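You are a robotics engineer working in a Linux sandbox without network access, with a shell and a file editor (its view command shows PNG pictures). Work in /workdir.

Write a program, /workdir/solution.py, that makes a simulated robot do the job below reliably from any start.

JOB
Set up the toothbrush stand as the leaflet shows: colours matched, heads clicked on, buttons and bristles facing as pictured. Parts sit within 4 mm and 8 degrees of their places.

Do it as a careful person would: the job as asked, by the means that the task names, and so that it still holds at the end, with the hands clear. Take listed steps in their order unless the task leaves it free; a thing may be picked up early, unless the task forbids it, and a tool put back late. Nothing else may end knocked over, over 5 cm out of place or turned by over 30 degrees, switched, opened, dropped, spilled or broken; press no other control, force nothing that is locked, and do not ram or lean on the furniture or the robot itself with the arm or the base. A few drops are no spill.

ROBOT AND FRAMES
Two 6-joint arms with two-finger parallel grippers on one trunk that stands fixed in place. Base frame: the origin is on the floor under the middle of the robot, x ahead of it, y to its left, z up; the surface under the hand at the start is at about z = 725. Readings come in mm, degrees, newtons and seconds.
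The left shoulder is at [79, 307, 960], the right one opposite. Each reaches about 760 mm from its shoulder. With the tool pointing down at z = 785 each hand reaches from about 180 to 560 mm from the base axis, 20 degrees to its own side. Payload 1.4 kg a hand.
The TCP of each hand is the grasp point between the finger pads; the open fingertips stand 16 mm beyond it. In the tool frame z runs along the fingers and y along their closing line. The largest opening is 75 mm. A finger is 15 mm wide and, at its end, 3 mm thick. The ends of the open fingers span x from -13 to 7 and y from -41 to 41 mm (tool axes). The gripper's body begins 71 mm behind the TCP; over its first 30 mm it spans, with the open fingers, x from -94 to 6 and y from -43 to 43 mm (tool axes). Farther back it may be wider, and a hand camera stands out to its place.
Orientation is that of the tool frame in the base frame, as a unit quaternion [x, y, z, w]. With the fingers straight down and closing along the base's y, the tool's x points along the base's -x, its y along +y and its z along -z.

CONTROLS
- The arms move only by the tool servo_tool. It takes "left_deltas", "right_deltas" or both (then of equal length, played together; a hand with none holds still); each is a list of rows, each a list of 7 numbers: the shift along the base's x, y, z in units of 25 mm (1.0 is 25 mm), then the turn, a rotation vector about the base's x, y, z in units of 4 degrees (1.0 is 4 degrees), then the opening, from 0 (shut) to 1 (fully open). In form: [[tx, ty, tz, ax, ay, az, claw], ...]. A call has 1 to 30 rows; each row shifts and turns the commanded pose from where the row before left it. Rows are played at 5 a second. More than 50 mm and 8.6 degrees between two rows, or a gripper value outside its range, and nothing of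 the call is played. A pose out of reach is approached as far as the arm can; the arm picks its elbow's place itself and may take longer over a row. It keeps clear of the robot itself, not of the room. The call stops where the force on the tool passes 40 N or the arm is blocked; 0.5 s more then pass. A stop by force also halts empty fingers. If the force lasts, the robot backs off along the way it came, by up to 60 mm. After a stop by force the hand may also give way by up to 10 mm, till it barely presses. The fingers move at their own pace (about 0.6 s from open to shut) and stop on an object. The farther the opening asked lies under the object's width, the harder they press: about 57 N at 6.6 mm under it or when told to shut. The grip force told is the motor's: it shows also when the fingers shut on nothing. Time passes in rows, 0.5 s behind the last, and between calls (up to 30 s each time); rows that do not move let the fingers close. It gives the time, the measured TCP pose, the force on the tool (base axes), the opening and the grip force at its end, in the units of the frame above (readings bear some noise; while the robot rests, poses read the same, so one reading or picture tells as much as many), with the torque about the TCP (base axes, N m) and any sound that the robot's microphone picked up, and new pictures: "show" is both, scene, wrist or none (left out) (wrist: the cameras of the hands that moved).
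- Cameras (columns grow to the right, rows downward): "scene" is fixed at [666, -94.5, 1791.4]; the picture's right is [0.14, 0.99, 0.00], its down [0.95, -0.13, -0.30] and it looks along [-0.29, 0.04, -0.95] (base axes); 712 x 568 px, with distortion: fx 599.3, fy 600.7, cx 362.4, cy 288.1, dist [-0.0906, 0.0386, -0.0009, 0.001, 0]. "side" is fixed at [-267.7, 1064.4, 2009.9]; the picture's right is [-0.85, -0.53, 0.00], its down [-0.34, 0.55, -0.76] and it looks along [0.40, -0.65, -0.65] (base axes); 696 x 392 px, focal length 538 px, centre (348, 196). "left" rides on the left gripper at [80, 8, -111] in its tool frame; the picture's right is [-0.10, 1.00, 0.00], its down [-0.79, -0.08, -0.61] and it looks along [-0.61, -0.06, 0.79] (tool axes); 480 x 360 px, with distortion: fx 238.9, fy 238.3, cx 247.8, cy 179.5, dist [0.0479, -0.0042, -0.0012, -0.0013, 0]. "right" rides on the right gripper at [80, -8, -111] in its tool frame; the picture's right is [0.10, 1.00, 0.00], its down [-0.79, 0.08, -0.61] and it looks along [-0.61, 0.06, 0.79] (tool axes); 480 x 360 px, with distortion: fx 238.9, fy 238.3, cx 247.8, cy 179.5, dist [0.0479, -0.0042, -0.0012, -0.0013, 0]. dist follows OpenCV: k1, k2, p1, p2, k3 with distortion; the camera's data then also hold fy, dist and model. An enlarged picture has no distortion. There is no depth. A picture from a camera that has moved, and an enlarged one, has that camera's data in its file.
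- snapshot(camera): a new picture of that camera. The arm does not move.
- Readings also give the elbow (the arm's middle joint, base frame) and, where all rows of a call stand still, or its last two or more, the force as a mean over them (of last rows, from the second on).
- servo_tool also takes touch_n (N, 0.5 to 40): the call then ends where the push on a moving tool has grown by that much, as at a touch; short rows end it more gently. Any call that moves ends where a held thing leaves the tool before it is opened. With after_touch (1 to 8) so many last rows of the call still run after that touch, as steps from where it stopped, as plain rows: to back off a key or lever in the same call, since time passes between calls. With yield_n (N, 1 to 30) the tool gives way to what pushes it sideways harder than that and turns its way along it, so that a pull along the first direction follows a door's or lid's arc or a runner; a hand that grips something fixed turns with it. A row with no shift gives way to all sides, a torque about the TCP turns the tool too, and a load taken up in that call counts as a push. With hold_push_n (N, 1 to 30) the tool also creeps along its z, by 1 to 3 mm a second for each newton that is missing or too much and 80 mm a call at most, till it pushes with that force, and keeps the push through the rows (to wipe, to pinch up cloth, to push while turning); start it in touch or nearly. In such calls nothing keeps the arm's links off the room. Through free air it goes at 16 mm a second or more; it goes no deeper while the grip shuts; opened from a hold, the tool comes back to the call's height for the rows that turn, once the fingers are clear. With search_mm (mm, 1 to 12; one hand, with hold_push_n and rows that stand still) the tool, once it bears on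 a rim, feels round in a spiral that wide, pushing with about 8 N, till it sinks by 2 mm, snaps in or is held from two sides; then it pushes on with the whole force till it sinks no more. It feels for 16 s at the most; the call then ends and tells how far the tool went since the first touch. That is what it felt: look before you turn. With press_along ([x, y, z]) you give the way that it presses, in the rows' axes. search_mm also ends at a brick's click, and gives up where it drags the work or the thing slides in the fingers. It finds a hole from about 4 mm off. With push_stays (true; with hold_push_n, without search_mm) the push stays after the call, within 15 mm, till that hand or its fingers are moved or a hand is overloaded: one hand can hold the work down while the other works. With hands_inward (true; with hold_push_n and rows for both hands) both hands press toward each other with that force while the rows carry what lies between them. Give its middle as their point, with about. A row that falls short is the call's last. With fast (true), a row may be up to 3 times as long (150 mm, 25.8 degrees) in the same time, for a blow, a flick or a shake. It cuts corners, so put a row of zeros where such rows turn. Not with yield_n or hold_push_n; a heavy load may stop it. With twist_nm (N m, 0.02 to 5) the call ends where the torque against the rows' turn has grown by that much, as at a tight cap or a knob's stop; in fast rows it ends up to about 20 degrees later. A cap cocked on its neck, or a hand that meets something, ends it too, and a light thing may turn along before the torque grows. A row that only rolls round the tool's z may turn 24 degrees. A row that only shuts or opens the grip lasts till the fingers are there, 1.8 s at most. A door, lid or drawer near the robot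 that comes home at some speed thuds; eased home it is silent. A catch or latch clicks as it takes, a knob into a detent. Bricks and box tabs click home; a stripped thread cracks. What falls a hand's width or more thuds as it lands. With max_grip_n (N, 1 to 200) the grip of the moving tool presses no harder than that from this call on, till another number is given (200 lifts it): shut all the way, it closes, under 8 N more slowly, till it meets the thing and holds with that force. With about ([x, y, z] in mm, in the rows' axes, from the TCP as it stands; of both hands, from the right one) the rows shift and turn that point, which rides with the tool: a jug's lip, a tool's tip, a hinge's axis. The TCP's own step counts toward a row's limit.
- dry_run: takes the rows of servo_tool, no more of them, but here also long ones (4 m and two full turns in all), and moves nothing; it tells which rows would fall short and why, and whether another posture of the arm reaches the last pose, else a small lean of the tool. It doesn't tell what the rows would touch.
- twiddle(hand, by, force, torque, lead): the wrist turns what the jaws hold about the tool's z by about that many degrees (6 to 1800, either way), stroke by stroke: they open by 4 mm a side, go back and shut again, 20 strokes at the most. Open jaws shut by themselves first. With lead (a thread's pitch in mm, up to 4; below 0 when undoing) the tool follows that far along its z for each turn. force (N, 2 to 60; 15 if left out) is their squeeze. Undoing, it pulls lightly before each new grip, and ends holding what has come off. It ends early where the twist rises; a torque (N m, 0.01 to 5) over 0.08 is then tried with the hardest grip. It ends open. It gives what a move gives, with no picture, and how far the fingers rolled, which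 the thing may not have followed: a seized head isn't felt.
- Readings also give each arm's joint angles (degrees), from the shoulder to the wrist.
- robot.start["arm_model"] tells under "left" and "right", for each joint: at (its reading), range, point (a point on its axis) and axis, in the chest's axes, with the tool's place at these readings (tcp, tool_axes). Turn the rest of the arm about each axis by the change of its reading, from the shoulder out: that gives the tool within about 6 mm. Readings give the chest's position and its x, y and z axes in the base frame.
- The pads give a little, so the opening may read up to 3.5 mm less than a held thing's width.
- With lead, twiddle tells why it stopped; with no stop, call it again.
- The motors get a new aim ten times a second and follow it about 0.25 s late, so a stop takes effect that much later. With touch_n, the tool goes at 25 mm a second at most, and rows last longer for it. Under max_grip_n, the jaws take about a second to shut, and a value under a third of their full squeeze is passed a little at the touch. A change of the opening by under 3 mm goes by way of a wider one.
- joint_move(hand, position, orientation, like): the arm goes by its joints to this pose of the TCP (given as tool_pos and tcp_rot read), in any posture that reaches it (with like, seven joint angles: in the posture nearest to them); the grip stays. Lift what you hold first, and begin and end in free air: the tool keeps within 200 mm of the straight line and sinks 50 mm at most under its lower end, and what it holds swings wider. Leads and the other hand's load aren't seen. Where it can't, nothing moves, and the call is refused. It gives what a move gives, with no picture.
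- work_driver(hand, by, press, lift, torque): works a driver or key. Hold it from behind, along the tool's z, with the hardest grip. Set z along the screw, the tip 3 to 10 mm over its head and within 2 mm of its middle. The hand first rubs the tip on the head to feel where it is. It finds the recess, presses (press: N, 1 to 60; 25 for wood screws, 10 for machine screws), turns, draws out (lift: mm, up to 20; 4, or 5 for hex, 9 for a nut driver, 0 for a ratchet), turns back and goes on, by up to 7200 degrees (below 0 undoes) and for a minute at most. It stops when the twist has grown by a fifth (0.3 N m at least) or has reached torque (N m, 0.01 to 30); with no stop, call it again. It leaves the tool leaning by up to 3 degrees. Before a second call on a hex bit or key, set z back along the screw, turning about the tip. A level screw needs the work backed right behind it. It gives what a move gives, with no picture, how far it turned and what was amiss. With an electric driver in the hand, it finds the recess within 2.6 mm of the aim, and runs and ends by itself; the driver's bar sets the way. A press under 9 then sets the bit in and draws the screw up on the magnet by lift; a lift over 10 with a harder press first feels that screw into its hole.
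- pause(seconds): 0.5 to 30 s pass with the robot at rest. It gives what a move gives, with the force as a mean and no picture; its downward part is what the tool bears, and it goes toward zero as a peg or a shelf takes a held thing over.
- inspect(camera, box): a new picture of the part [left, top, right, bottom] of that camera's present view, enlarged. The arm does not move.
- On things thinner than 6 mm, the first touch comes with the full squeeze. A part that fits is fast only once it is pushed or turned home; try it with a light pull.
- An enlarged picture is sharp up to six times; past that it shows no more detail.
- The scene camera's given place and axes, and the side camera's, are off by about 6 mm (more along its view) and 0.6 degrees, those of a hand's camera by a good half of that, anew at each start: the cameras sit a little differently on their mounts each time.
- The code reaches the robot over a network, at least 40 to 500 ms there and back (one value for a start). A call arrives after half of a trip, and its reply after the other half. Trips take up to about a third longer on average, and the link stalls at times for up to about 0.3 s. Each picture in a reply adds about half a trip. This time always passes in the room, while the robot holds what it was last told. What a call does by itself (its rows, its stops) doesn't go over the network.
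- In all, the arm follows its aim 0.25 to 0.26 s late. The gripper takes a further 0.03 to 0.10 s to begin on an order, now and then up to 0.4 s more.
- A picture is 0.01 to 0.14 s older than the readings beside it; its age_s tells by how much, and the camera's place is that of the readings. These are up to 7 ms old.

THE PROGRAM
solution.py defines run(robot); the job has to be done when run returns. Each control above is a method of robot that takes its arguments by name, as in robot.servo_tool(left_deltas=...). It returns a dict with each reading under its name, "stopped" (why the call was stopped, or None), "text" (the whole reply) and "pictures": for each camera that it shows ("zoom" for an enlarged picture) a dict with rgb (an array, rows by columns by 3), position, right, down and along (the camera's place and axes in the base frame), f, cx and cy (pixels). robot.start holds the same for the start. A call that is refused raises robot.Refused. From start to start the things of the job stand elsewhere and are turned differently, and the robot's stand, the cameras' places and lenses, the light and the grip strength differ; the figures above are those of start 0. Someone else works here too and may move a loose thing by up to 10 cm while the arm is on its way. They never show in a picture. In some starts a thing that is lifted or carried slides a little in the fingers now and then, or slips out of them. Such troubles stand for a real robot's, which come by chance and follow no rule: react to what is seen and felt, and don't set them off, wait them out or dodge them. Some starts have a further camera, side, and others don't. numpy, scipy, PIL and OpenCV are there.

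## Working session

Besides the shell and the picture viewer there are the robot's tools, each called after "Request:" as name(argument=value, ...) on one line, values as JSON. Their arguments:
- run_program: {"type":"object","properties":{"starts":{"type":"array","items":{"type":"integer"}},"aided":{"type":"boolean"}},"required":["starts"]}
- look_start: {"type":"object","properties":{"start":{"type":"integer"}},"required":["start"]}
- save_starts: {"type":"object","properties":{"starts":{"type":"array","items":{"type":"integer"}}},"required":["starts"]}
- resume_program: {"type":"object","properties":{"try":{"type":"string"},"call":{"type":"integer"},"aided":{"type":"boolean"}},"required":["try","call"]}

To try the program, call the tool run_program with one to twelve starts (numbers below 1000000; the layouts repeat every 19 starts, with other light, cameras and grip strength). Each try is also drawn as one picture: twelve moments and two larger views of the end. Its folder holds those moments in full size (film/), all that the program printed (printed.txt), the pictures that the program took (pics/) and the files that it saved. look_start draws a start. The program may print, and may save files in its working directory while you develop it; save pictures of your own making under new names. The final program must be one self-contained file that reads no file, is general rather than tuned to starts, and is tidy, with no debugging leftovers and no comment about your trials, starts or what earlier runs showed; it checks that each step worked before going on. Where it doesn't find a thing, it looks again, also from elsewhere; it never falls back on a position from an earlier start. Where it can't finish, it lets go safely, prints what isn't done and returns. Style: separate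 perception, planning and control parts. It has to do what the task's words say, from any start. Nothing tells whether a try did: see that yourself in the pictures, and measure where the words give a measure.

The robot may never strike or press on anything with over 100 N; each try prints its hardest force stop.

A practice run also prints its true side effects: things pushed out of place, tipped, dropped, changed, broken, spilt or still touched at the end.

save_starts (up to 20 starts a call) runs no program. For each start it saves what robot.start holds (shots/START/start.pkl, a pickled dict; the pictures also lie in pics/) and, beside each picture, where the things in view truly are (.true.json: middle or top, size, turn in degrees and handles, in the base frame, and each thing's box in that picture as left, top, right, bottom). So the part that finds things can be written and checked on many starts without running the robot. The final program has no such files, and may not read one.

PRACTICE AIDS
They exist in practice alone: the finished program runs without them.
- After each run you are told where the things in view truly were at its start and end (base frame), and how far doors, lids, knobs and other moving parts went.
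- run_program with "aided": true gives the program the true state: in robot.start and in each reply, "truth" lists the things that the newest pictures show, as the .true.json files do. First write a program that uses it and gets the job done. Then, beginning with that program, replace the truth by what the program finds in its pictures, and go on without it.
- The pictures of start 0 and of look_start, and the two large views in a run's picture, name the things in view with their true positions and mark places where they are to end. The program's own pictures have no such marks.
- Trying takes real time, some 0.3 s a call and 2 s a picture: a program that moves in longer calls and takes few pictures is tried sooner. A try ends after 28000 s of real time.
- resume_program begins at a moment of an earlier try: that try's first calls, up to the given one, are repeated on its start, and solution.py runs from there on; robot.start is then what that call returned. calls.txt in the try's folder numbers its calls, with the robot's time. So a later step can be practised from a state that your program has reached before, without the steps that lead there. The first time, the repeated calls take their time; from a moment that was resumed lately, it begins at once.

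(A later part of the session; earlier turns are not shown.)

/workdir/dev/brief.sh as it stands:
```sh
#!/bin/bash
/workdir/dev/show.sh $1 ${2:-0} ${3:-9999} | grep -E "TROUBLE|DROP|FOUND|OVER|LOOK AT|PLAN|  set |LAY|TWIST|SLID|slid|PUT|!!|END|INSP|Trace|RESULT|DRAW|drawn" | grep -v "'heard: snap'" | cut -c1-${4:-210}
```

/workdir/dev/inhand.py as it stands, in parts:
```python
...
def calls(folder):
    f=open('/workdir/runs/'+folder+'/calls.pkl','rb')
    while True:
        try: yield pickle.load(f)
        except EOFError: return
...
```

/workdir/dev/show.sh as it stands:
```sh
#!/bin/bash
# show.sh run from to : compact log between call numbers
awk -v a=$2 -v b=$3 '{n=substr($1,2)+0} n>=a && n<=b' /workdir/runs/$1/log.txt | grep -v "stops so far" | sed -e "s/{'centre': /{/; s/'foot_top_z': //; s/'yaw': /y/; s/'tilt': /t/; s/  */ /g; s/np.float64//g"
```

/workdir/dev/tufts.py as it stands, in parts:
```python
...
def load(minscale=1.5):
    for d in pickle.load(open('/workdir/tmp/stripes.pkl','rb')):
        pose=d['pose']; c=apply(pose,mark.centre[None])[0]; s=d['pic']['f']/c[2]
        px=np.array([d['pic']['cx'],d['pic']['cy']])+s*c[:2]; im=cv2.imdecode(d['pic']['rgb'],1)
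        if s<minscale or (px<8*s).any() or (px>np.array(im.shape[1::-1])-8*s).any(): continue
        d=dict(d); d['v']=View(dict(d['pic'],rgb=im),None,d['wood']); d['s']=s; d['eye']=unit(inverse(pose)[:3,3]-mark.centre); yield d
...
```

```bash
cd /workdir; ls runs | tail -20; cat dev/harness.py dev/tracer.py; cat tmp/e7.py
```

```text
018_start109
018_start110
019_start102
019_start107
019_start110
020_start107
020_start108
020_start109
021_start107
021_start108
021_start109
021_start110
022_start115
022_start116
022_start117
022_start118
022_start120
022_start123
022_start130
022_start132
"Development wrapper: records calls, draws overlays, logs."
import sys; sys.path.insert(0,'/workdir/dev')
from load import *
import time,traceback,builtins
class Rec:
    def __init__(s,robot):
        s.r=robot; s.start=robot.start; s.Refused=robot.Refused; s.f=open('calls.pkl','wb'); s.n=0; s.clock=0; s.last=robot.start
        s._keep('start',{},robot.start)
    def _keep(s,name,k,r):
        q=dict(r); q['pictures']={c:dict(p,rgb=cv2.imencode('.png',p['rgb'])[1]) for c,p in (r.get('pictures') or {}).items()}
        pickle.dump((name,k,q),s.f); s.f.flush()
    def __getattr__(s,name):
        def call(**k):
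            if s.clock>G.cap: raise RuntimeError('dev time cap')
            r=getattr(s.r,name)(**k); s.n+=1; s._keep(name,k,r); s.last=r; s.clock=r.get('clock',s.clock)
            if name=='servo_tool':
                extra=[l for l in r['text'].split('\n') if l.split(':')[0] not in s.start and 'allow' not in l and 'mean force' not in l and not l.startswith(('truth','stops so far'))]
                if extra or r['stopped']: log('   !!',r['stopped'] or '',extra)
            return r
        return call
class Replay:
    class Refused(Exception): pass
    class End(BaseException): pass
    def __init__(s,folder):
        s.f=open(folder+'/calls.pkl','rb'); s.n=s.clock=0; s.start=s.last=s._next('start')
    def _next(s,name):
        try: n,k,r=pickle.load(s.f)
        except EOFError: raise s.End('end')
        if n!=name: raise s.End(f'deviates at {s.n}: {name} for {n}')
        for p in r['pictures'].values(): p['rgb']=cv2.imdecode(p['rgb'],1)
        return r
    def __getattr__(s,name):
        def call(**k): s.n+=1; s.last=s._next(name); s.clock=s.last.get('clock',s.clock); return s.last
        return call
G=types.SimpleNamespace(robot=None,file=None,matches=[],draw=True,verbose=True,cap=2000)
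def log(*a):
    r=G.robot; print(f"[{r.n} {r.clock:.0f}s]",*a,file=G.file,flush=True)
def patch():
    M=S.Match; follow=S.Scene._follow; see=S.Scene.see
    class Spy(M):
        def __init__(m,view,solids,pose,doubt,others):
            M.__init__(m,view,solids,pose,doubt,others); m.pose=pose@from_twist(m.twist); G.matches.append(m)
    S.Match=Spy
    def f(sc,view,thing):
        G.matches=[]; follow(sc,view,thing)
        ms=[m for m in G.matches if m.count]
        if ms:
            m=max(ms,key=lambda m:m.support); G.items.append((m,m.pose))
            G.notes.append(f"{(thing.label or '')[:2]}{thing.kind[:4]}:{m.count}/{m.support:.2f}/{m.surprise:.0f}"+('w' if m is not ms[0] else '')+('' if thing.seen==sc.count else ' MISS' if thing.missed==sc.count else ' -'))
    S.Scene._follow=f
    def s(sc,name,picture,enlarged=False,**k):
        G.items=[];G.notes=[]; v=see(sc,name,picture,enlarged,**k)
        if v is not None:
            pickle.dump(dict(n=G.robot.n,name=name,zoom=enlarged,wood=sc.wood[name],cam=v.camera.pose,camdoubt=sc.belief.doubt(v.camera,None),edges=sc.edges,
                things={t.name:(t.kind,t.label,t.pose,t.faced,t.parent.name if t.parent else None) for t in sc.known()},lost=[t.name for t in sc.things.values() if t.lost],
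                hands={h.name:(h.errors,h.reading,h.opening) for h in sc.hands.values()}),G.views); G.views.flush()
            if G.verbose: log('      see',name,'z' if enlarged else '',' '.join(G.notes))
            if G.draw: Image.fromarray(overlay(v,G.items,1.5 if not enlarged else 1)).save(f'ov/{G.robot.n:04d}_{name}.jpg',quality=88)
        return v
    S.Scene.see=s
def begin(robot):
    if not isinstance(robot,Replay): open('source.py','w').write(source())
    G.robot=robot if isinstance(robot,Replay) else Rec(robot); G.file=open('log.txt','w'); G.views=open('views.pkl','wb'); os.makedirs('ov',exist_ok=True); patch(); return G.robot
def true_of(thing,reply=None):
    key={'stand':'toothbrush stand','holder':'handle holder','rack':'brush head rack','dispenser':'toothpaste dispenser','beaker':'rinsing beaker','handle':'toothbrush handle','ring':'marker ring','head':'brush head'}[thing.kind]
    T=(reply or G.robot.last).get('truth') or []
    T=T['things'] if isinstance(T,dict) else T
    c=[t for t in T if t['name']==key]
    if not c: return None
    t=min(c,key=lambda t:norm(np.array(t['centre'])-apply(thing.pose,thing.middle[None])[0]))
    return {k:t[k] for k in ('centre','yaw','tilt','foot_top_z')}
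"Development tracing of the worker."
from harness import *
def wrap_method(cls,name,before=None,after=None):
    f=getattr(cls,name)
    def g(self,*a,**k):
        if before: before(self,*a,**k)
        t=time.process_time()
        try: r=f(self,*a,**k)
        except S.Trouble as e:
            if not getattr(e,'told',0): log('TROUBLE in',name,':',e); e.told=1
            raise
        if after: after(self,r,time.process_time()-t,*a,**k)
        return r
    setattr(cls,name,g)
def describe(g):
    y=g[:3,1]; hd=np.arctan2(y[1],y[0])/DEG-90; z=(turn('z',-hd)@g)[:3,2]; return f"hd{wrap(hd):.0f} t{np.arctan2(z[0],-z[2])/DEG:.0f} at{g[:3,3].round()}"
def rel(sc,a,pose,base):
    P=inverse(pose)@a.pose; C=np.sqrt(np.diag(sc.belief.doubt(a,base)))
    return f"rel {P[:3,3].round(1)} rot {(to_twist(P)[3:]/DEG).round(1)} sd {C[:3].round(1)} {C[5]/DEG:.1f}"
def where(t): return f"{apply(t.pose,t.middle[None])[0].round()} lean{lean_of(t.pose):.0f} y{yaw_of(t.pose):.0f}"+(' LOST' if t.lost else '')+('' if t.faced else ' unfaced')
def install():
    W=S.Worker; S.print=lambda *a:(log(*a),builtins.print(*a))
    wrap_method(S.Transfer,'taking',after=lambda s,r,t:log(f'PLAN {s.thing.name} {r[0]:.1f} {r[1]}',describe(s.thing.pose@r[2]) if r[1] else '',f'{t:.0f}s',where(s.thing) if s.thing.lying else ''))
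    wrap_method(S.Transfer,'setting',after=lambda s,r,t:log(f'  set {r[0]:.1f}',r[1] and (r[1].base and r[1].base.name,describe(r[1].pose@inverse(s.thing.local)),round(yaw_of(r[1].local))),f'{t:.0f}s'))
    wrap_method(S.Transfer,'laying',after=lambda s,r,t:log(f'  LAY {r[0]:.1f}',r[1] and describe(r[1].pose@inverse(s.thing.local)),f'{t:.0f}s'))
    wrap_method(S.Transfer,'twisting',after=lambda s,r,t:log(f'TWIST {s.thing.name} {r[0]:.1f} {r[1]} by {r[3]:.1f}',describe(s.thing.pose@r[2]),true_of(s.thing)))
    wrap_method(S.Transfer,'drawing',after=lambda s,r,t:log(f'DRAW {r[0]:.1f} {r[1]}',r[2][:3].round(2).tolist()))
    wrap_method(S.Slides,'best',after=lambda s,r,t:log(f'SLIDES job {s.jobs[0]:.1f}',s.places[0].round(),[(s.places[b].round(),round(s.jobs[b],1),[x.name for x in g]) for a,b,g in r],f'{t:.0f}s'))
    wrap_method(S.Space,'way',after=lambda s,r,t,*a:log('   way',s.hand.name,None if r is None else len(r),f'{t:.1f}s') if r is None or t>4 else None)
    wrap_method(W,'look_around',after=lambda s,r,t:log('AROUND lost:',[x.name for x in s.scene.things.values() if x.lost]))
    wrap_method(W,'look_over_table',after=lambda s,r,t,th:log('OVER',th.name,where(th),true_of(th)))
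    wrap_method(W,'look_at',after=lambda s,r,t,th,*a:log('LOOK AT',th.name,r if r is None else (th.pose[:3,:3].T@r).round(2),where(th),f'sd {np.sqrt(s.belief.doubt(th,s.scene.things["stand"])[5,5])/DEG:.1f}',true_of(th)))
    wrap_method(W,'second_view',after=lambda s,r,t,*a:log('   second view',r,[describe(s.hands[n].pose) for n in r]))
    wrap_method(W,'grasp',after=lambda s,r,t,th,n,g:log('  gripped',th.name,'w',s.hands[n].opening,'in hand',(inverse(g)@inverse(th.local))[:3,3].round(1) if not th.round else ''))
    wrap_method(W,'take',after=lambda s,r,t,th,n,g:log('  lifted',describe(inverse(th.local)),'plan',describe(g),true_of(th)))
    def put_before(s,th,pl): G.put=(th,pl)
    def put_after(s,r,t,th,pl,*a): log('  PUT',th.name,rel(s.scene,th,pl.pose,pl.base),'LOST' if th.lost else '',true_of(th)); G.put=None
    G.put=None; wrap_method(W,'put',put_before,put_after); wrap_method(W,'twist',None,put_after)
    def moved_(d,r,t,name,poses,pace,**k):
        if pace>8 or not G.put or d.scene.hands[name].held is None: return
        th,pl=G.put; log('    move',rel(d.scene,th,pl.pose,pl.base),'push',-k.get('force',np.zeros(3))[2],'F',d.reply[name+'_force'],d.heard)
    wrap_method(S.Driver,'move',after=moved_)
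    def aligned(s,r,t,name,goal,*a):
        o,q=gap_between(s.hands[name].pose,goal()); log('    aligned',o.round(1),q.round(1),rel(s.scene,G.put[0],G.put[1].pose,G.put[1].base) if G.put else '')
    wrap_method(W,'align',after=aligned)
    wrap_method(W,'slide',before=lambda s,n,g,goal:log('SLIDE',n,describe(g),goal.round()),after=lambda s,r,t,n,g,goal:log('  slid to',S.table_pose(s.scene.things['stand'].pose).round(),true_of(s.scene.things['stand'])))
    wrap_method(W,'draw_in',after=lambda s,r,t,th,*a:log('  drawn to',where(th),true_of(th)))
    wrap_method(S.Job,'inspect',after=lambda s,r,t:log('INSPECT',[x.name for x in s.open_parts()]))
    wrap_method(S.Job,'find',after=lambda s,r,t,th:log('FOUND',th.name,where(th),true_of(th)))
    for n in ('approach','insert','way','recover'): wrap_method(W,n)
def run(robot):
    robot=begin(robot); install(); t=time.process_time()
    try: S.run(robot)
    except Exception: log(traceback.format_exc()); print(traceback.format_exc())
    log('END cpu',round(time.process_time()-t))
if __name__=='__main__':
    os.makedirs('/workdir/tmp/replay',exist_ok=True); os.chdir('/workdir/tmp/replay')
    try: run(Replay('/workdir/runs/'+sys.argv[1]))
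    except Replay.End as e: print(e)
import sys,pickle,numpy as np
f=open(f'/workdir/runs/{sys.argv[1]}/calls.pkl','rb'); a,b=int(sys.argv[2]),int(sys.argv[3]); hand=sys.argv[4]; key=sys.argv[5]
n=-1; last=np.zeros(3)
while True:
    try: name,k,r=pickle.load(f)
    except EOFError: break
    n+=1
    if n<a: continue
    if n>b: break
    T=r.get('truth') or []
    T=T['things'] if isinstance(T,dict) else T
    p=r.get(hand+'_tool_pos')
    if p is not None: last=np.array(p)
    c=sorted([t for t in T if key in t['name']],key=lambda t:np.linalg.norm(t['centre']-last))[:1]
    print(n,name,len(k.get(hand+'_deltas',[])),p,r.get(hand+'_width'),r.get(hand+'_force'),[(t['centre'],t['yaw'],t['tilt']) for t in c],[l for l in r['text'].split('\n') if 'heard' in l])
```

```bash
cd /workdir; dev/show.sh 022_start120 228 256 | cut -c1-220; python3 tmp/e7.py 022_start120 238 248 right 'marker ring'; cat dev/sheet.py
```

```text
[230 484s] see right stan:153/0.97/1 puhand:108/0.99/1 disp:106/0.97/5 orhand:84/0.99/1 grhand:80/0.99/0 hold:34/1.00/0 orring:23/0.91/0 grring:21/0.76/0w
[231 484s] see right z orhand:26/1.00/0 orring:62/1.00/0
[231 484s] PUT orange ring rel [-0.2 0.1 0.3] rot [ 0. -0. -0.2] sd [0.2 0.3 0.4] 4.5 {[463.0, -92.0, 863.0], y-84.0, t0, [859.0, 867.0]}
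[232 484s] see scene stan:193/0.88/1 rack:108/0.99/1 beak:81/0.91/0 disp:66/0.94/1 puhand:51/0.92/5 orhand:21/0.95/1 grhand:14/0.71/0 - fihead:37/0.76/0w sehead:40/0.80/0 thhead:40/0.88/0 hold:31/1.00/0 puring:18/0.50/0w
[232 484s] PLAN purple ring 1.6 right hd-80 t10 at[ 217. -368. 751.] 1s 
[237 506s] see right beak:97/0.99/1 rack:65/0.98/1 fihead:71/0.86/2 sehead:69/0.81/1w thhead:66/0.77/1w puring:35/0.94/1 stan:10/1.00/4 -
[239 511s] see right rack:54/0.98/1 sehead:110/0.86/1 beak:31/1.00/0 thhead:79/0.90/1 fihead:77/0.96/2 puring:39/0.90/1
[240 511s] see right z rack:42/0.93/3 puring:120/1.00/1
[240 511s] aligned [ 1. -1.1 0.1] [ 0.1 -0.2 -0.1] 
[242 514s] see right z rack:41/0.90/0 puring:120/0.95/2
[242 514s] aligned [ 0.5 -0.8 0.6] [ 0. -0.2 -0. ] 
[244 516s] see right z rack:38/0.74/1 - puring:120/0.93/1
[244 516s] aligned [-0.6 -0.6 0.4] [ 0. -0.3 -0. ] 
[247 522s] TROUBLE in grasp : the fingers did not close well on the purple ring
[247 522s] Trouble: the fingers did not close well on the purple ring.
[248 522s] see scene stan:192/0.81/0 rack:79/0.96/3w beak:81/0.93/0 disp:72/0.94/0 puhand:52/0.83/2 hold:79/0.99/1 grhand:21/0.86/0 orhand:21/0.95/1 fihead:30/0.87/5w sehead:40/0.88/1 thhead:39/0.97/0 puring:11/0.00/0 - 
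[248 522s] PLAN purple ring 1.7 right hd61 t20 at[ 216. -369. 752.] 1s 
[248 522s] way right 52 10.1s
[251 545s] see right stan:100/0.95/1 rack:91/1.00/1 beak:72/1.00/0 thhead:79/0.80/0w sehead:57/0.98/2 grhand:15/0.93/0 - disp:11/0.91/0 - puring:28/0.00/0 MISS fihead:25/0.64/1
[251 545s] TROUBLE in approach : the work has moved
[251 545s] Trouble: the work has moved.
[252 545s] see scene stan:193/0.81/0 rack:113/0.97/1 beak:81/0.93/0 disp:72/0.96/0 puhand:52/0.83/1 hold:79/0.99/0 grhand:21/0.86/0 orhand:21/0.95/0 sehead:31/0.84/5w fihead:37/0.84/1 thhead:39/0.85/0 puring:12/0.83/7 - 
[253 545s] see scene z rack:76/1.00/4 fihead:237/0.84/3 sehead:237/0.84/2 thhead:167/0.85/3 puring:69/0.58/2w -
[253 545s] way right 49 6.9s
[256 570s] see right rack:111/1.00/0 stan:40/0.95/1 fihead:65/0.80/2 thhead:63/0.81/1w sehead:57/0.86/0 puring:38/1.00/2
238 servo_tool 14 [227.2, -363.7, 796.1] 31.4 [-0.4, 0.9, 0.7] [([229.0, -366.0, 737.0], 147.0, 0)] []
239 snapshot 0 None None None [([229.0, -366.0, 737.0], 147.0, 0)] []
240 inspect 0 None None None [([229.0, -366.0, 737.0], 147.0, 0)] []
241 servo_tool 6 [228.5, -370.6, 759.3] 31.4 [-0.5, 0.1, 0.6] [([229.0, -366.0, 737.0], 147.0, 0)] []
242 inspect 0 None None None [([229.0, -366.0, 737.0], 147.0, 0)] []
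243 servo_tool 5 [229.4, -372.1, 751.9] 31.4 [-1.0, 0.2, 0.3] [([229.0, -366.0, 737.0], 147.0, 0)] []
244 inspect 0 None None None [([229.0, -366.0, 737.0], 147.0, 0)] []
245 servo_tool 1 [230.8, -372.6, 751.7] 7.0 [0.3, -0.3, 0.1] [([214.0, -302.0, 729.0], 84.0, 0)] []
246 servo_tool 1 [229.1, -371.9, 751.6] 31.8 [0.7, 0.2, -0.1] [([214.0, -302.0, 729.0], 84.0, 0)] []
247 servo_tool 7 [229.5, -364.6, 796.9] 31.8 [-0.2, -1.4, 0.2] [([214.0, -302.0, 729.0], 84.0, 0)] []
248 snapshot 0 None None None [([214.0, -302.0, 729.0], 84.0, 0)] []
import sys,glob
from PIL import Image
fs=[]
for a in sys.argv[1:]:
    if a.startswith('0') and '_start' in a: run=a
    else: fs.append(glob.glob(f'/workdir/runs/{run}/ov/{int(a):04d}_*.jpg')[0])
ims=[Image.open(f) for f in fs]; ims=[i.resize((480,int(i.height*480/i.width))) for i in ims]
n=min(3,len(ims)); H=max(i.height for i in ims); o=Image.new('RGB',(480*n,H*((len(ims)+n-1)//n)))
for k,i in enumerate(ims): o.paste(i,(480*(k%n),H*(k//n)))
o.save('/workdir/tmp/v.png')
```

```bash
cd /workdir; python3 dev/sheet.py 022_start120 237 239 240 242 244 248
```

```text
(no output)
```

View /workdir/tmp/v.png

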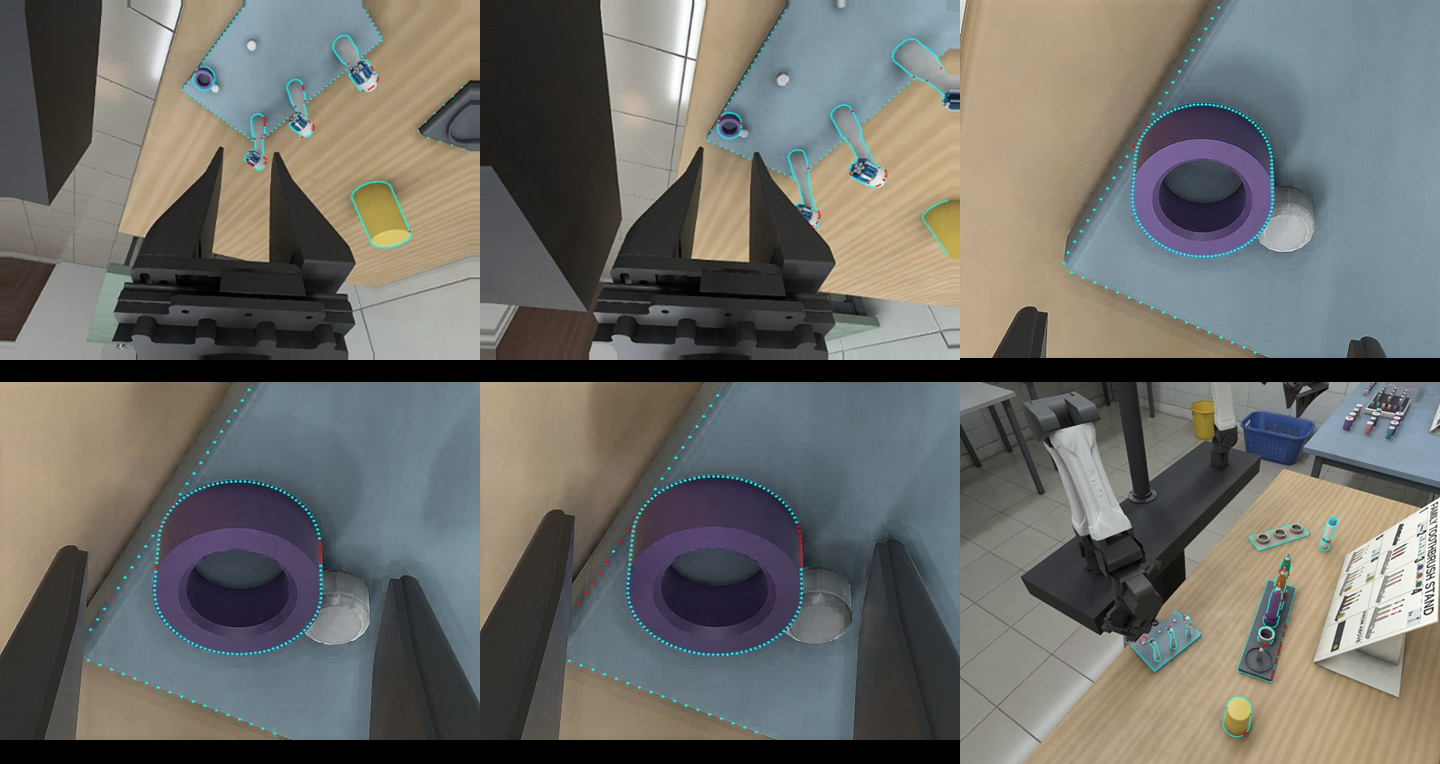

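```bash
cd /workdir; cat > tmp/e8.py <<'E'
"RUN: prints the truth of every thing whenever it changes by more than a threshold"
import sys,pickle,numpy as np
f=open(f'/workdir/runs/{sys.argv[1]}/calls.pkl','rb'); key=sys.argv[2]; thr=float(sys.argv[3]) if len(sys.argv)>3 else 2.5
n=-1; seen=[]
while True:
    try: name,k,r=pickle.load(f)
    except EOFError: break
    n+=1
    T=r.get('truth') or []
    T=T['things'] if isinstance(T,dict) else T
    for t in T:
        if key in t['name']:
            v=np.r_[t['centre'],t['yaw']*(0 if 'ring' in key else 1),t['tilt']]
            if not any(np.abs(v-s).max()<thr for s in seen):
                seen.append(v); print(n,name,[h for h in k if 'deltas' in h],t['name'],t['centre'],t['yaw'],t['tilt'],'L',r.get('left_tool_pos'),'R',r.get('right_tool_pos'),r.get('clock'))
E
python3 tmp/e8.py 022_start120 'marker ring' | head -12; python3 tmp/e8.py 022_start120 'rack'; echo; python3 tmp/e8.py 022_start116 'holder'
```

```text
0 start [] marker ring [401.0, -273.0, 729.0] -118.0 0 L [274.3, 11.4, 944.9] R [322.1, -228.8, 1018.3] 0.0
0 start [] marker ring [376.0, -52.0, 729.0] -46.0 0 L [274.3, 11.4, 944.9] R [322.1, -228.8, 1018.3] 0.0
0 start [] marker ring [229.0, -366.0, 737.0] 147.0 0 L [274.3, 11.4, 944.9] R [322.1, -228.8, 1018.3] 0.0
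167 servo_tool ['right_deltas'] marker ring [399.0, -274.0, 754.0] -117.0 0 L [229.3, 499.1, 1031.2] R [400.3, -273.0, 769.9] 362.7
169 servo_tool ['right_deltas'] marker ring [434.0, -90.0, 940.0] -93.0 0 L [229.3, 499.1, 1031.2] R [434.1, -84.6, 957.4] 372.1
171 servo_tool ['right_deltas'] marker ring [453.0, -37.0, 910.0] -88.0 1 L [229.3, 499.1, 1031.2] R [452.6, -30.8, 928.8] 375.9
176 servo_tool ['right_deltas'] marker ring [454.0, -38.0, 897.0] -88.0 1 L [293.3, 17.0, 913.7] R [453.4, -32.1, 915.0] 390.8
179 servo_tool ['right_deltas'] marker ring [453.0, -39.0, 878.0] -88.0 1 L [293.3, 17.0, 913.6] R [453.3, -32.8, 896.4] 394.2
182 servo_tool ['right_deltas'] marker ring [455.0, -38.0, 863.0] -87.0 0 L [293.2, 17.0, 913.6] R [454.9, -32.2, 881.5] 397.9
205 servo_tool ['right_deltas'] marker ring [375.0, -53.0, 755.0] -45.0 0 L [229.5, 499.5, 1031.5] R [371.8, -45.4, 773.6] 439.6
207 servo_tool ['right_deltas'] marker ring [408.0, -73.0, 879.0] -63.0 0 L [229.5, 499.6, 1031.6] R [406.7, -69.3, 897.3] 445.5
209 servo_tool ['right_deltas'] marker ring [466.0, -91.0, 911.0] -84.0 0 L [229.5, 499.6, 1031.6] R [465.2, -89.0, 928.1] 449.7
0 start [] brush head rack [280.0, -328.0, 736.0] -103.0 0 L [274.3, 11.4, 944.9] R [322.1, -228.8, 1018.3] 0.0
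245 servo_tool ['right_deltas'] brush head rack [272.0, -331.0, 736.0] -106.0 0 L [230.5, 499.1, 1031.4] R [230.8, -372.6, 751.7] 518.3

0 start [] handle holder [346.0, 314.0, 735.0] -113.0 0 L [367.1, 149.6, 943.9] R [341.8, -506.3, 944.1] 0.0
37 servo_tool ['right_deltas'] handle holder [339.0, 315.0, 735.0] -117.0 0 L [313.7, 369.9, 893.6] R [309.4, 16.9, 765.2] 115.2
38 servo_tool ['right_deltas'] handle holder [325.0, 319.0, 735.0] -124.0 0 L [313.7, 369.8, 893.6] R [284.6, 5.7, 765.0] 117.4
```

```bash
cd /workdir; dev/brief.sh 022_start120 0 232 170; dev/brief.sh 022_start116 0 9999 170 | head -40
```

```text
[19 32s] OVER purple ring [ 218. -368. 737.] lean0 y0 {[229.0, -366.0, 737.0], y147.0, t0, [733.0, 741.0]}
[19 32s] FOUND purple ring [ 218. -368. 737.] lean0 y0 {[229.0, -366.0, 737.0], y147.0, t0, [733.0, 741.0]}
[19 32s] SLIDES job 19.8 [455. -72. -88.] [(array([ 463., -171., -81.]), (12.2), [])] 6s
[19 32s] SLIDE right hd140 t10 at[-7. -0. 40.] [ 463. -171. -81.]
[43 111s] slid to [ 464. -156. -79.] {[475.0, -155.0, 755.0], y-79.0, t0, [725.0, 785.0]}
[43 111s] PLAN green handle 0.1 left hd-55 t20 at[308. 147. 840.] 3s 
[75 176s] PUT green handle rel [ 0.1 -0.1 -1.2] rot [-0.1 0.1 -0.2] sd [0.2 0.3 0.5] 0.9 {[453.0, -39.0, 811.0], y-79.0, t0, [737.0, 885.0]}
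[76 176s] PLAN orange handle 0.5 left hd-46 t30 at[381. 254. 840.] 1s 
[112 246s] PUT orange handle rel [-0.3 0.1 -0.7] rot [-0.3 0. -0.4] sd [0.2 0.3 0.4] 0.9 {[463.0, -93.0, 811.0], y-79.0, t0, [737.0, 885.0]}
[113 246s] PLAN purple handle 0.4 right hd35 t30 at[345. 200. 840.] 1s 
[147 322s] PUT purple handle rel [-0.2 -0.5 -0.2] rot [ 0.1 -0.6 -0.3] sd [0.3 0.2 0.4] 4.7 {[473.0, -147.0, 811.0], y-80.0, t0, [737.0, 885.0]}
[152 339s] LOOK AT purple handle [-0.03 -0.97 0.25] [ 461. -148. 812.] lean0 y-80 sd 0.8 {[473.0, -147.0, 811.0], y-80.0, t0, [737.0, 885.0]}
[152 339s] PLAN green ring 1.3 right hd1 t20 at[ 388. -275. 743.] 1s 
[187 402s] PUT green ring rel [ 0. -0.2 0. ] rot [-0.1 -0. 0.3] sd [0.3 0.2 0.4] 4.9 {[453.0, -39.0, 863.0], y-87.0, t0, [859.0, 867.0]}
[188 402s] PLAN orange ring 1.3 right hd70 t20 at[363. -54. 744.] 2s 
[231 484s] PUT orange ring rel [-0.2 0.1 0.3] rot [ 0. -0. -0.2] sd [0.2 0.3 0.4] 4.5 {[463.0, -92.0, 863.0], y-84.0, t0, [859.0, 867.0]}
[232 484s] PLAN purple ring 1.6 right hd-80 t10 at[ 217. -368. 751.] 1s 
[17 49s] LOOK AT orange handle [ 0.32 -0.84 0.44] [375. 359. 806.] lean0 y-113 sd 1.1 {[371.0, 374.0, 805.0], y-113.0, t0, [731.0, 879.0]}
[17 49s] SLIDES job 22.8 [ 461. 104. -171.] [(array([277., 39., -90.]), (8.2), [])] 7s
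[17 49s] SLIDE right hd-180 t20 at[48. -0. 40.] [277. 39. -90.]
[46 128s] slid to [287. 41. -92.] {[284.0, 53.0, 755.0], y-91.0, t0, [725.0, 785.0]}
[47 128s] FOUND green handle [289. 249. 798.] lean0 y-1 unfaced {[289.0, 265.0, 805.0], y-124.0, t0, [731.0, 879.0]}
[51 153s] LOOK AT green handle [ 0.73 -0.5 0.47] [294. 253. 806.] lean0 y-121 sd 1.7 {[289.0, 265.0, 805.0], y-124.0, t0, [731.0, 879.0]}
[51 153s] PLAN green handle 0.1 left hd-31 t20 at[294. 253. 821.] 2s 
[79 224s] PUT green handle rel [-0.3 0.2 -0.5] rot [-0.4 0.1 -0.8] sd [0.2 0.3 0.4] 0.8 {[287.0, 171.0, 811.0], y-92.0, t0, [737.0, 885.0]}
[80 224s] PLAN orange handle 0.2 left hd-32 t10 at[364. 357. 841.] 1s 
[117 304s] PUT orange handle rel [-0.4 0.2 -0.6] rot [-0.1 0.1 0. ] sd [0.2 0.3 0.6] 0.9 {[286.0, 116.0, 811.0], y-91.0, t0, [737.0, 885.0]}
[118 304s] PLAN purple handle 0.2 left hd-34 t10 at[327. 303. 841.] 2s 
[152 384s] PUT purple handle rel [ 0. 0.3 -0.7] rot [-0.2 0.1 0.6] sd [0.2 0.3 0.6] 0.9 {[285.0, 61.0, 811.0], y-91.0, t0, [737.0, 885.0]}
[153 384s] PLAN green ring 1.3 left hd-62 t20 at[384. -57. 743.] 1s 
[188 464s] PUT green ring rel [-0.3 -0.1 0. ] rot [ 0.1 -0.1 0.8] sd [0.2 0.3 0.4] 4.7 {[287.0, 170.0, 863.0], y126.0, t0, [859.0, 867.0]}
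[189 464s] PLAN orange ring 1.3 right hd-10 t20 at[ 493. -397. 744.] 0s 
[238 586s] PUT orange ring rel [-0.1 0.2 0.2] rot [-0.1 0. -2.5] sd [0.3 0.2 0.4] 4.4 {[286.0, 117.0, 863.0], y56.0, t0, [859.0, 867.0]}
[239 586s] PLAN purple ring 1.3 right hd2 t20 at[ 542. -282. 744.] 1s 
[288 706s] PUT purple ring rel [-0.2 -0.4 -0.4] rot [ 0.1 0. -1.9] sd [0.3 0.2 0.4] 4.6 {[285.0, 60.0, 863.0], y-111.0, t0, [859.0, 867.0]}
[289 706s] PLAN first head 1.4 right hd37 t30 at[ 429. -207. 758.] 1s 
[336 818s] PUT first head rel [ 0.3 -0.3 -0.1] rot [-0.5 -0.2 0.9] sd [0.2 0.3 0.4] 5.0 {[284.0, 170.0, 903.0], y-97.0, t0, [867.0, 938.0]}
[340 834s] LOOK AT first head [ 0.34 -0.92 0.22] [290. 156. 903.] lean0 y-97 sd 2.6 {[284.0, 170.0, 903.0], y-97.0, t0, [867.0, 938.0]}
[343 845s] LOOK AT first head [ 0.28 -0.86 0.43] [290. 156. 903.] lean0 y-97 sd 2.6 {[284.0, 170.0, 903.0], y-97.0, t0, [867.0, 938.0]}
[346 856s] LOOK AT first head [ 0.34 -0.79 0.51] [290. 156. 903.] lean0 y-97 sd 1.7 {[284.0, 170.0, 903.0], y-97.0, t0, [867.0, 938.0]}
[346 856s] TWIST first head 0.3 left by 5.0 hd-7 t10 at[289. 156. 892.] {[284.0, 170.0, 903.0], y-97.0, t0, [867.0, 938.0]}
[366 906s] PUT first head rel [-0.6 -0.1 -0.2] rot [ 0.1 0.1 -0.6] sd [0.2 0.3 0.5] 4.0 {[284.0, 171.0, 903.0], y-92.0, t0, [867.0, 938.0]}
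[370 921s] LOOK AT green handle [-0.07 -0.88 0.48] [289. 156. 812.] lean0 y-91 sd 0.9 {[287.0, 171.0, 811.0], y-90.0, t0, [737.0, 885.0]}
[370 921s] TWIST green handle 1.3 left by -0.7 hd9 t-20 at[289. 156. 846.] {[287.0, 171.0, 811.0], y-90.0, t0, [737.0, 885.0]}
[389 961s] PUT green handle rel [-0.4 -0.1 0.4] rot [ 0. -0.1 -1.6] sd [0.3 0.3 0.7] 2.8 {[287.0, 172.0, 811.0], y-93.0, t0, [737.0, 885.0]}
[394 977s] LOOK AT first head [-0.06 -0.73 0.68] [290. 158. 903.] lean0 y-95 sd 1.5 {[284.0, 172.0, 903.0], y-94.0, t0, [867.0, 938.0]}
[394 977s] PLAN second head 1.5 right hd27 t20 at[ 454. -252. 753.] 1s 
[434 1064s] PUT second head rel [ 0.6 -0.1 -0.4] rot [-0.1 0. 0.3] sd [0.2 0.3 0.4] 2.0 {[282.0, 115.0, 903.0], y-91.0, t0, [867.0, 938.0]}
[435 1064s] PLAN third head 0.7 right hd28 t20 at[ 476. -296. 758.] 0s 
[472 1135s] PUT third head rel [ 0.3 -0.1 -0.5] rot [-0. -0.3 0.1] sd [0.2 0.3 0.4] 1.9 {[281.0, 60.0, 903.0], y-91.0, t0, [867.0, 938.0]}
[473 1135s] PLAN dispenser 0.3 left hd-49 t-0 at[546. 239. 785.] 2s 
[503 1203s] PUT dispenser rel [-0.1 -0.6 0.7] rot [-0. -0.3 0.5] sd [0.2 0.2 0.5] 2.8 {[283.0, 5.0, 795.0], y-66.0, t0, [737.0, 853.0]}
[504 1203s] PLAN beaker 0.0 right hd29 t20 at[544. -92. 800.] 2s 
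[542 1289s] PUT beaker rel [-0.2 -0.7 0.2] rot [ 0.3 -1.3 0.3] sd [0.3 0.2 0.4] 2.9 {[281.0, -60.0, 775.0], y-104.0, t0, [737.0, 813.0]}
[549 1312s] INSPECT []
[553 1328s] LOOK AT green handle [-0.02 -0.8 0.6 ] [290. 157. 812.] lean0 y-93 sd 0.9 {[287.0, 172.0, 811.0], y-93.0, t0, [737.0, 885.0]}
[556 1338s] LOOK AT first head [-0.06 -0.86 0.5 ] [290. 157. 903.] lean0 y-95 sd 3.4 {[284.0, 172.0, 903.0], y-94.0, t0, [867.0, 938.0]}
```

```bash
cd /workdir; cat src/64_stand.py; python3 tmp/e7.py 022_start116 34 40 right 'toothbrush stand'; dev/show.sh 022_start116 17 46 | grep -v see | cut -c1-200
```

```text
# =====================================================================
# Planning, part 3: where the stand should be for the hands to reach its
# seats, and how it is slid there. Table poses are (x, y, yaw).
# =====================================================================

DRAG, HOPELESS = 4.0, 25.0                  # the costs of one slide, and of a part that can't be fitted
STAND_RIM = np.array([(x, y, 0) for x in np.linspace(-152.5, 152.5, 21) for y in np.linspace(-40, 40, 7)
                      if abs(x) > 152 or abs(y) > 39])


def on_table(places):
    return shift(places[..., 0], places[..., 1], TABLE_Z) @ turn('z', places[..., 2])


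def table_pose(pose):
    return np.r_[pose[:2, 3], yaw_of(pose)]


def sweep(a, b, count):
    """Poses from table pose a to b, turning the shorter way."""
    change = b - a
    change[..., 2] = wrap(change[..., 2])
    return on_table(a + np.linspace(0, 1, count)[:, None] * change[..., None, :])


def job_costs(scene, seats, open_parts, poses):
    """For each pose of the stand, about what it costs to fit the open parts."""
    stand, total = scene.things['stand'], np.zeros(len(poses))
    fitted = {stand: np.eye(4)}
    few = np.s_[1::2, np.isin(TILTS, (0, 20, 30, 40, 50, 60))]
    for thing, seat in seats.items():
        local = fitted[seat.base] @ seat.local
        if thing in open_parts and thing.known:
            transfer = Transfer(scene, thing, seat)
            tools, own = (local @ transfer.grasps[few]).reshape(-1, 4, 4), transfer.own[few].ravel()
            around = cloud_of([(solid, pose) for each, pose in fitted.items() for solid in each.solids])
            own = own + crowding(hand_gaps(around, tools, GRIPS[thing.kind][1]))
            alive, sources, options = np.isfinite(own), transfer.sources(), []
            easiest = min(HOPELESS / 2, *(costs.min() for costs in sources.values()))
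            for name, source in sources.items():
                source = (source.min(0) + np.zeros(source.shape) if thing.round else source)[few].ravel()[alive]
                lifted = shift(z=seat.depth + 8) @ poses[:, None] @ tools[alive]
                target = own[alive] + strain(scene.hands[name].joints_for(lifted))
                options.append((target + np.minimum(source, easiest + RELAY + 0.6)).min(1, initial=HOPELESS))
            total += np.min(options, axis=0)
        fitted[thing] = local
    return total


class Slides:
    """A roadmap of stand poses, joined by straight slides over the table."""

    def __init__(self, scene, seats, open_parts):
        self.scene, self.stand = scene, scene.things['stand']
        others = [thing for thing in scene.known() if not thing.rides_on(self.stand)]
        self.loose = [thing for thing in others if thing.kind in GRIPS and thing.parent is None
                      and thing.kind != 'handle' and not thing.lying]
        grid = np.stack(np.meshgrid(PLAN_X, PLAN_Y, indexing='ij'), -1)
        self.maps = []
        for group in [[thing for thing in others if thing not in self.loose]] + [[thing] for thing in self.loose]:
            points = cloud_of([item for thing in group for item in thing.placed()])
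            self.maps.append(KDTree(points[:, :2]).query(grid, distance_upper_bound=60)[0].clip(0, 60))
        self.maps[0] = np.minimum(self.maps[0], scene.inland(grid))
        self.maps = np.stack(self.maps, -1).astype(np.float32)

        here, random = table_pose(self.stand.pose), np.random.default_rng(0)
        places = np.vstack([random.normal(here, (70, 70, 35), (1500, 3)),
                            random.uniform((260, -250, -180), (620, 250, 180), (3000, 3))])
        places = places[self._room(on_table(places))[:, 0] > 18]
        self.places = np.vstack([here, random.permutation(places)[:300]])
        self.jobs = job_costs(scene, seats, open_parts, on_table(self.places))
        self.jobs += 2 * np.square(np.maximum(1 - self._room(on_table(self.places))[:, 0] / 45, 0))

    def _room(self, poses):
        """How far the stand at these poses is from the fixed things and from each loose part."""
        cells = ((apply(poses, STAND_RIM)[..., :2] - (PLAN_X[0], PLAN_Y[0])) / 5).round().astype(int)
        cells = cells.clip(0, np.array(self.maps.shape[:2]) - 1)
        return self.maps[cells[..., 0], cells[..., 1]].min(-2)

    def _blocked(self, start, goals):
        """For slides from one place to others: whether the fixed things, and each loose part, are in the way."""
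        room = self._room(sweep(self.places[start], self.places[goals], 21))
        return room.min(-2) < np.minimum(room[..., 0, :] - 2, 15).clip(1, None)

    def grasp(self, start, goal, *gone):
        """Cost, hand and the tool's pose in the stand's frame for one slide; the given parts will be gone."""
        poses = sweep(self.places[start], self.places[goal], 9)
        sockets = np.array([x for colour, x in SOCKET_X.items()])
        tools = (shift(sockets)[:, None, None, None] @ grasps('stand')[:, (TILTS >= 0) & (TILTS <= 60)]).reshape(-1, 4, 4)
        own = np.square(tools[:, 0, 3] / 150) + 0.5 * np.square((np.arccos(-tools[:, 2, 2]) / DEG - 15) / 28)
        own += 0.3 * crowding(hand_gaps(cloud_of([
            (solid, inverse(self.stand.pose) @ pose) for thing in self.scene.known() if thing.rides_on(self.stand)
            for solid, pose in thing.placed()]), tools, GRIPS['stand'][1]))
        options = []
        for name, hand in self.scene.hands.items():
            space = Space(self.scene, name, self.stand, self.scene.hands[OTHER[name]], *gone)
            joints = hand.joints_for(poses[:, None] @ tools)
            costs = own + strain(joints).max(0) + np.where(np.abs(np.diff(joints, axis=0)).max((0, 2)) < 60, 0, np.inf)
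            costs[np.argsort(costs)[60:]] = np.inf
            for pose in poses[::2]:
                costs = np.maximum(costs, space.costs(pose @ tools, GRIPS['stand'][1], LIFT, np.where(
                    np.isfinite(costs), own, np.inf)))
            options.append((costs.min(), name, tools[costs.argmin()]))
        return cheapest(options)

    def best(self):
        """The slides worth making, each as its start, its goal and the parts that must be put aside first."""
        every = np.arange(len(self.places))
        if self.jobs[0] < self.jobs.min() + DRAG:
            return []
        blocked = np.ones((len(every), len(every), self.maps.shape[-1]), bool)
        blocked[0] = self._blocked(0, every)
        goals = np.argsort(self.jobs)[:40]
        for start in every[1:]:
            blocked[start, goals] = self._blocked(start, goals)
        change = self.places[:, None] - self.places
        edges = DRAG + norm(change[..., :2]) / 500 + np.square(wrap(change[..., 2]) / 120)
        edges = np.where(blocked[..., 0], np.inf, edges + RELAY * blocked[..., 1:].sum(-1))
        checked = set()
        for _ in range(40):
            costs, before = dijkstra(np.where(np.isfinite(edges), edges, 0), indices=0, return_predecessors=True)
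            path = [int((costs + self.jobs).argmin())]
            while path[0]:
                path.insert(0, int(before[path[0]]))
            slides = [(a, b, [thing for thing, hit in zip(self.loose, blocked[a, b, 1:]) if hit])
                      for a, b in zip(path, path[1:])]
            fresh = [slide for slide in slides if slide[:2] not in checked]
            if not fresh:
                return slides
            for a, b, gone in fresh:
                checked.add((a, b))
                edges[a, b] += max(self.grasp(a, b, *gone)[0] - 1.5, 0)
        return slides

    def swept(self, slides):
        return np.vstack([apply(sweep(self.places[a], self.places[b], 21), STAND_RIM).reshape(-1, 3)
                          for a, b, _ in slides])


34 servo_tool 3 [416.9, 109.1, 766.3] 51.5 [-0.1, 0.0, -0.1] [([457.0, 118.0, 755.0], -171.0, 0)] []
35 inspect 0 None None None [([457.0, 118.0, 755.0], -171.0, 0)] []
36 servo_tool 1 [416.9, 108.8, 766.3] 38.0 [0.8, 0.8, 0.0] [([457.0, 119.0, 755.0], -171.0, 0)] []
37 servo_tool 30 [309.4, 16.9, 765.2] 38.0 [2.6, 1.5, -2.2] [([323.0, 63.0, 756.0], -107.0, 1)] []
38 servo_tool 7 [284.6, 5.7, 765.0] 38.0 [1.9, 0.9, -4.0] [([287.0, 54.0, 755.0], -93.0, 0)] []
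39 snapshot 0 None None None [([287.0, 54.0, 755.0], -93.0, 0)] []
40 servo_tool 13 [281.4, 3.8, 764.9] 38.0 [1.9, 1.0, -2.7] [([283.0, 53.0, 756.0], -91.0, 1)] []
[17 49s] LOOK AT orange handle [ 0.32 -0.84 0.44] [375. 359. 806.] lean0 y-113 sd 1.1 {[371.0, 374.0, 805.0], y-113.0, t0, [731.0, 879.0]}
[17 49s] SLIDES job 22.8 [ 461. 104. -171.] [(array([277., 39., -90.]), (8.2), [])] 7s
[17 49s] SLIDE right hd-180 t20 at[48. -0. 40.] [277. 39. -90.]
[25 94s] aligned [-0.6 -0.4 -1.4] [ 0.3 -0.1 0. ] 
[29 99s] aligned [1.9 1.6 5.4] [ 0.3 -0.2 0.1] 
[35 106s] aligned [-1.1 -1.2 -2.7] [-0.1 0.1 0.1] 
[36 108s] gripped stand w 38.0 in hand [-2.3 0.4 -2. ]
[46 128s] slid to [287. 41. -92.] {[284.0, 53.0, 755.0], y-91.0, t0, [725.0, 785.0]}
```

```bash
cd /workdir; cat > tmp/e9.py <<'E'
import sys,pickle,numpy as np
f=open(f'/workdir/runs/{sys.argv[1]}/views.pkl','rb'); a,b=int(sys.argv[2]),int(sys.argv[3])
while True:
    try: v=pickle.load(f)
    except EOFError: break
    if a<=v['n']<=b:
        print(v['n'],v['name'],[(k,t[2][:3,3].round().tolist(),round(np.degrees(np.arctan2(t[2][1,0],t[2][0,0])))) for k,t in v['things'].items() if any(x in k for x in sys.argv[4:])])
E
python3 tmp/e9.py 022_start116 0 47 holder stand; dev/show.sh 022_start116 0 17 | cut -c1-200
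```

```text
0 scene [('stand', [457.0, 111.0, 725.0], -171)]
0 left [('stand', [456.0, 104.0, 725.0], -170), ('holder', [703.0, 54.0, 725.0], 87)]
0 right [('stand', [459.0, 106.0, 725.0], -170), ('holder', [705.0, 56.0, 725.0], 87)]
2 left [('stand', [459.0, 104.0, 725.0], -170), ('holder', [705.0, 53.0, 725.0], 87)]
3 right [('stand', [461.0, 103.0, 725.0], -170), ('holder', [706.0, 53.0, 725.0], 87)]
5 left [('stand', [461.0, 104.0, 725.0], -171), ('holder', [706.0, 50.0, 725.0], 87)]
6 right [('stand', [461.0, 104.0, 725.0], -171), ('holder', [706.0, 50.0, 725.0], 87)]
8 left [('stand', [461.0, 103.0, 725.0], -171), ('holder', [706.0, 49.0, 725.0], 87)]
9 right [('stand', [461.0, 103.0, 725.0], -171), ('holder', [706.0, 49.0, 725.0], 87)]
12 scene [('stand', [461.0, 103.0, 725.0], -171), ('holder', [701.0, 48.0, 725.0], 86)]
13 side [('stand', [461.0, 104.0, 725.0], -171), ('holder', [701.0, 49.0, 725.0], 86)]
16 left [('stand', [461.0, 104.0, 725.0], -171), ('holder', [701.0, 49.0, 725.0], 86)]
17 left [('stand', [461.0, 104.0, 725.0], -171), ('holder', [701.0, 49.0, 725.0], 86)]
20 right [('stand', [461.0, 104.0, 725.0], -171), ('holder', [701.0, 49.0, 725.0], 86)]
22 right [('stand', [461.0, 104.0, 725.0], -171), ('holder', [701.0, 49.0, 725.0], 86)]
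23 right [('stand', [460.0, 104.0, 725.0], -171), ('holder', [700.0, 49.0, 725.0], 86)]
25 right [('stand', [460.0, 104.0, 725.0], -171), ('holder', [700.0, 49.0, 725.0], 86)]
27 right [('stand', [460.0, 104.0, 725.0], -171), ('holder', [700.0, 49.0, 725.0], 86)]
29 right [('stand', [460.0, 104.0, 725.0], -171), ('holder', [700.0, 49.0, 725.0], 86)]
31 right [('stand', [460.0, 104.0, 725.0], -171), ('holder', [700.0, 49.0, 725.0], 86)]
33 right [('stand', [460.0, 104.0, 725.0], -171), ('holder', [700.0, 49.0, 725.0], 86)]
35 right [('stand', [460.0, 104.0, 725.0], -171), ('holder', [700.0, 49.0, 725.0], 86)]
39 right [('stand', [291.0, 43.0, 723.0], -93), ('holder', [700.0, 49.0, 725.0], 86)]
41 right [('stand', [288.0, 42.0, 723.0], -92), ('holder', [700.0, 49.0, 725.0], 86)]
45 right [('stand', [287.0, 42.0, 725.0], -92), ('holder', [700.0, 50.0, 725.0], 86)]
46 right [('stand', [287.0, 41.0, 725.0], -92), ('holder', [700.0, 50.0, 725.0], 86)]
47 scene [('stand', [287.0, 41.0, 725.0], -92), ('holder', [700.0, 50.0, 725.0], 86)]
[0 0s] see scene 
[0 0s] see left stan:290/0.93/3 puhand:115/0.87/31 beak:50/1.00/6 grhand:98/0.94/6w rack:36/1.00/7 orhand:27/1.00/24 disp:9/1.00/0 - grring:24/0.79/6 puring:19/1.00/1 - fihead:17/0.94/9 -
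[0 0s] see right rack:105/0.97/10 beak:40/0.97/2 fihead:45/0.87/9 sehead:49/0.78/1w thhead:41/0.80/1w hold:24/0.96/3 puring:13/0.85/5 -
[2 8s] see left stan:251/0.92/9 rack:85/1.00/4 disp:85/0.89/1 grhand:49/0.96/3 beak:32/1.00/0 puhand:38/0.97/1 hold:30/1.00/11 fihead:31/0.68/1w thhead:26/0.85/0 sehead:18/0.94/1 - grring:17/1.00/0w -
[3 8s] see right stan:193/0.93/6 rack:98/1.00/9 grhand:83/0.84/18 disp:69/0.86/3 beak:51/0.98/1 orhand:49/0.84/14 puhand:52/0.90/9 thhead:44/0.75/0 sehead:41/0.76/1 fihead:33/0.73/5w - orring:25/0.88/
[5 14s] see left stan:242/0.89/32 grhand:70/0.91/16 disp:74/0.88/4 puhand:61/0.95/3 orhand:48/0.90/13 beak:45/1.00/1 hold:53/0.96/3
[6 14s] see right rack:110/1.00/1 beak:68/1.00/0 hold:41/1.00/3 fihead:39/0.82/0 sehead:36/0.75/0 thhead:36/0.78/2w grring:21/1.00/0w puring:10/0.90/1 -
[8 19s] see left stan:235/0.88/5 orhand:85/0.91/9 puhand:82/0.91/2 beak:67/1.00/1 grhand:64/0.94/1 disp:60/0.82/2 hold:48/0.96/1 grring:22/1.00/1
[9 19s] see right stan:123/0.83/1 rack:105/1.00/3 beak:65/0.97/1 hold:34/1.00/1 fihead:42/0.74/0 sehead:40/0.70/1 thhead:41/0.78/1w grring:23/1.00/0w orring:18/0.94/0w -
[12 33s] see scene stan:266/0.88/10 rack:88/0.98/10 disp:76/0.82/1 orhand:71/0.90/2 puhand:69/0.81/8 beak:68/0.99/2 grhand:61/0.87/3 hold:63/0.95/1w fihead:32/0.75/0w sehead:33/0.67/0w thhead:33/0.94/
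[13 33s] see side rack:46/0.96/1 grhand:38/0.87/1 puhand:28/0.96/0 orhand:28/0.93/1 beak:13/0.92/1 - stan:11/1.00/4 - fihead:13/0.92/1 -
[13 33s] AROUND lost: []
[16 49s] see left stan:154/0.77/6 orhand:120/0.91/6 puhand:128/0.97/5 grhand:126/0.99/3 disp:42/0.83/3 beak:50/0.96/6
[17 49s] see left z orhand:170/0.88/4 puhand:158/0.93/1 disp:86/0.98/8 stan:55/0.96/2
[17 49s] LOOK AT orange handle [ 0.32 -0.84 0.44] [375. 359. 806.] lean0 y-113 sd 1.1 {[371.0, 374.0, 805.0], y-113.0, t0, [731.0, 879.0]}
[17 49s] SLIDES job 22.8 [ 461. 104. -171.] [(array([277., 39., -90.]), (8.2), [])] 7s
[17 49s] SLIDE right hd-180 t20 at[48. -0. 40.] [277. 39. -90.]
```

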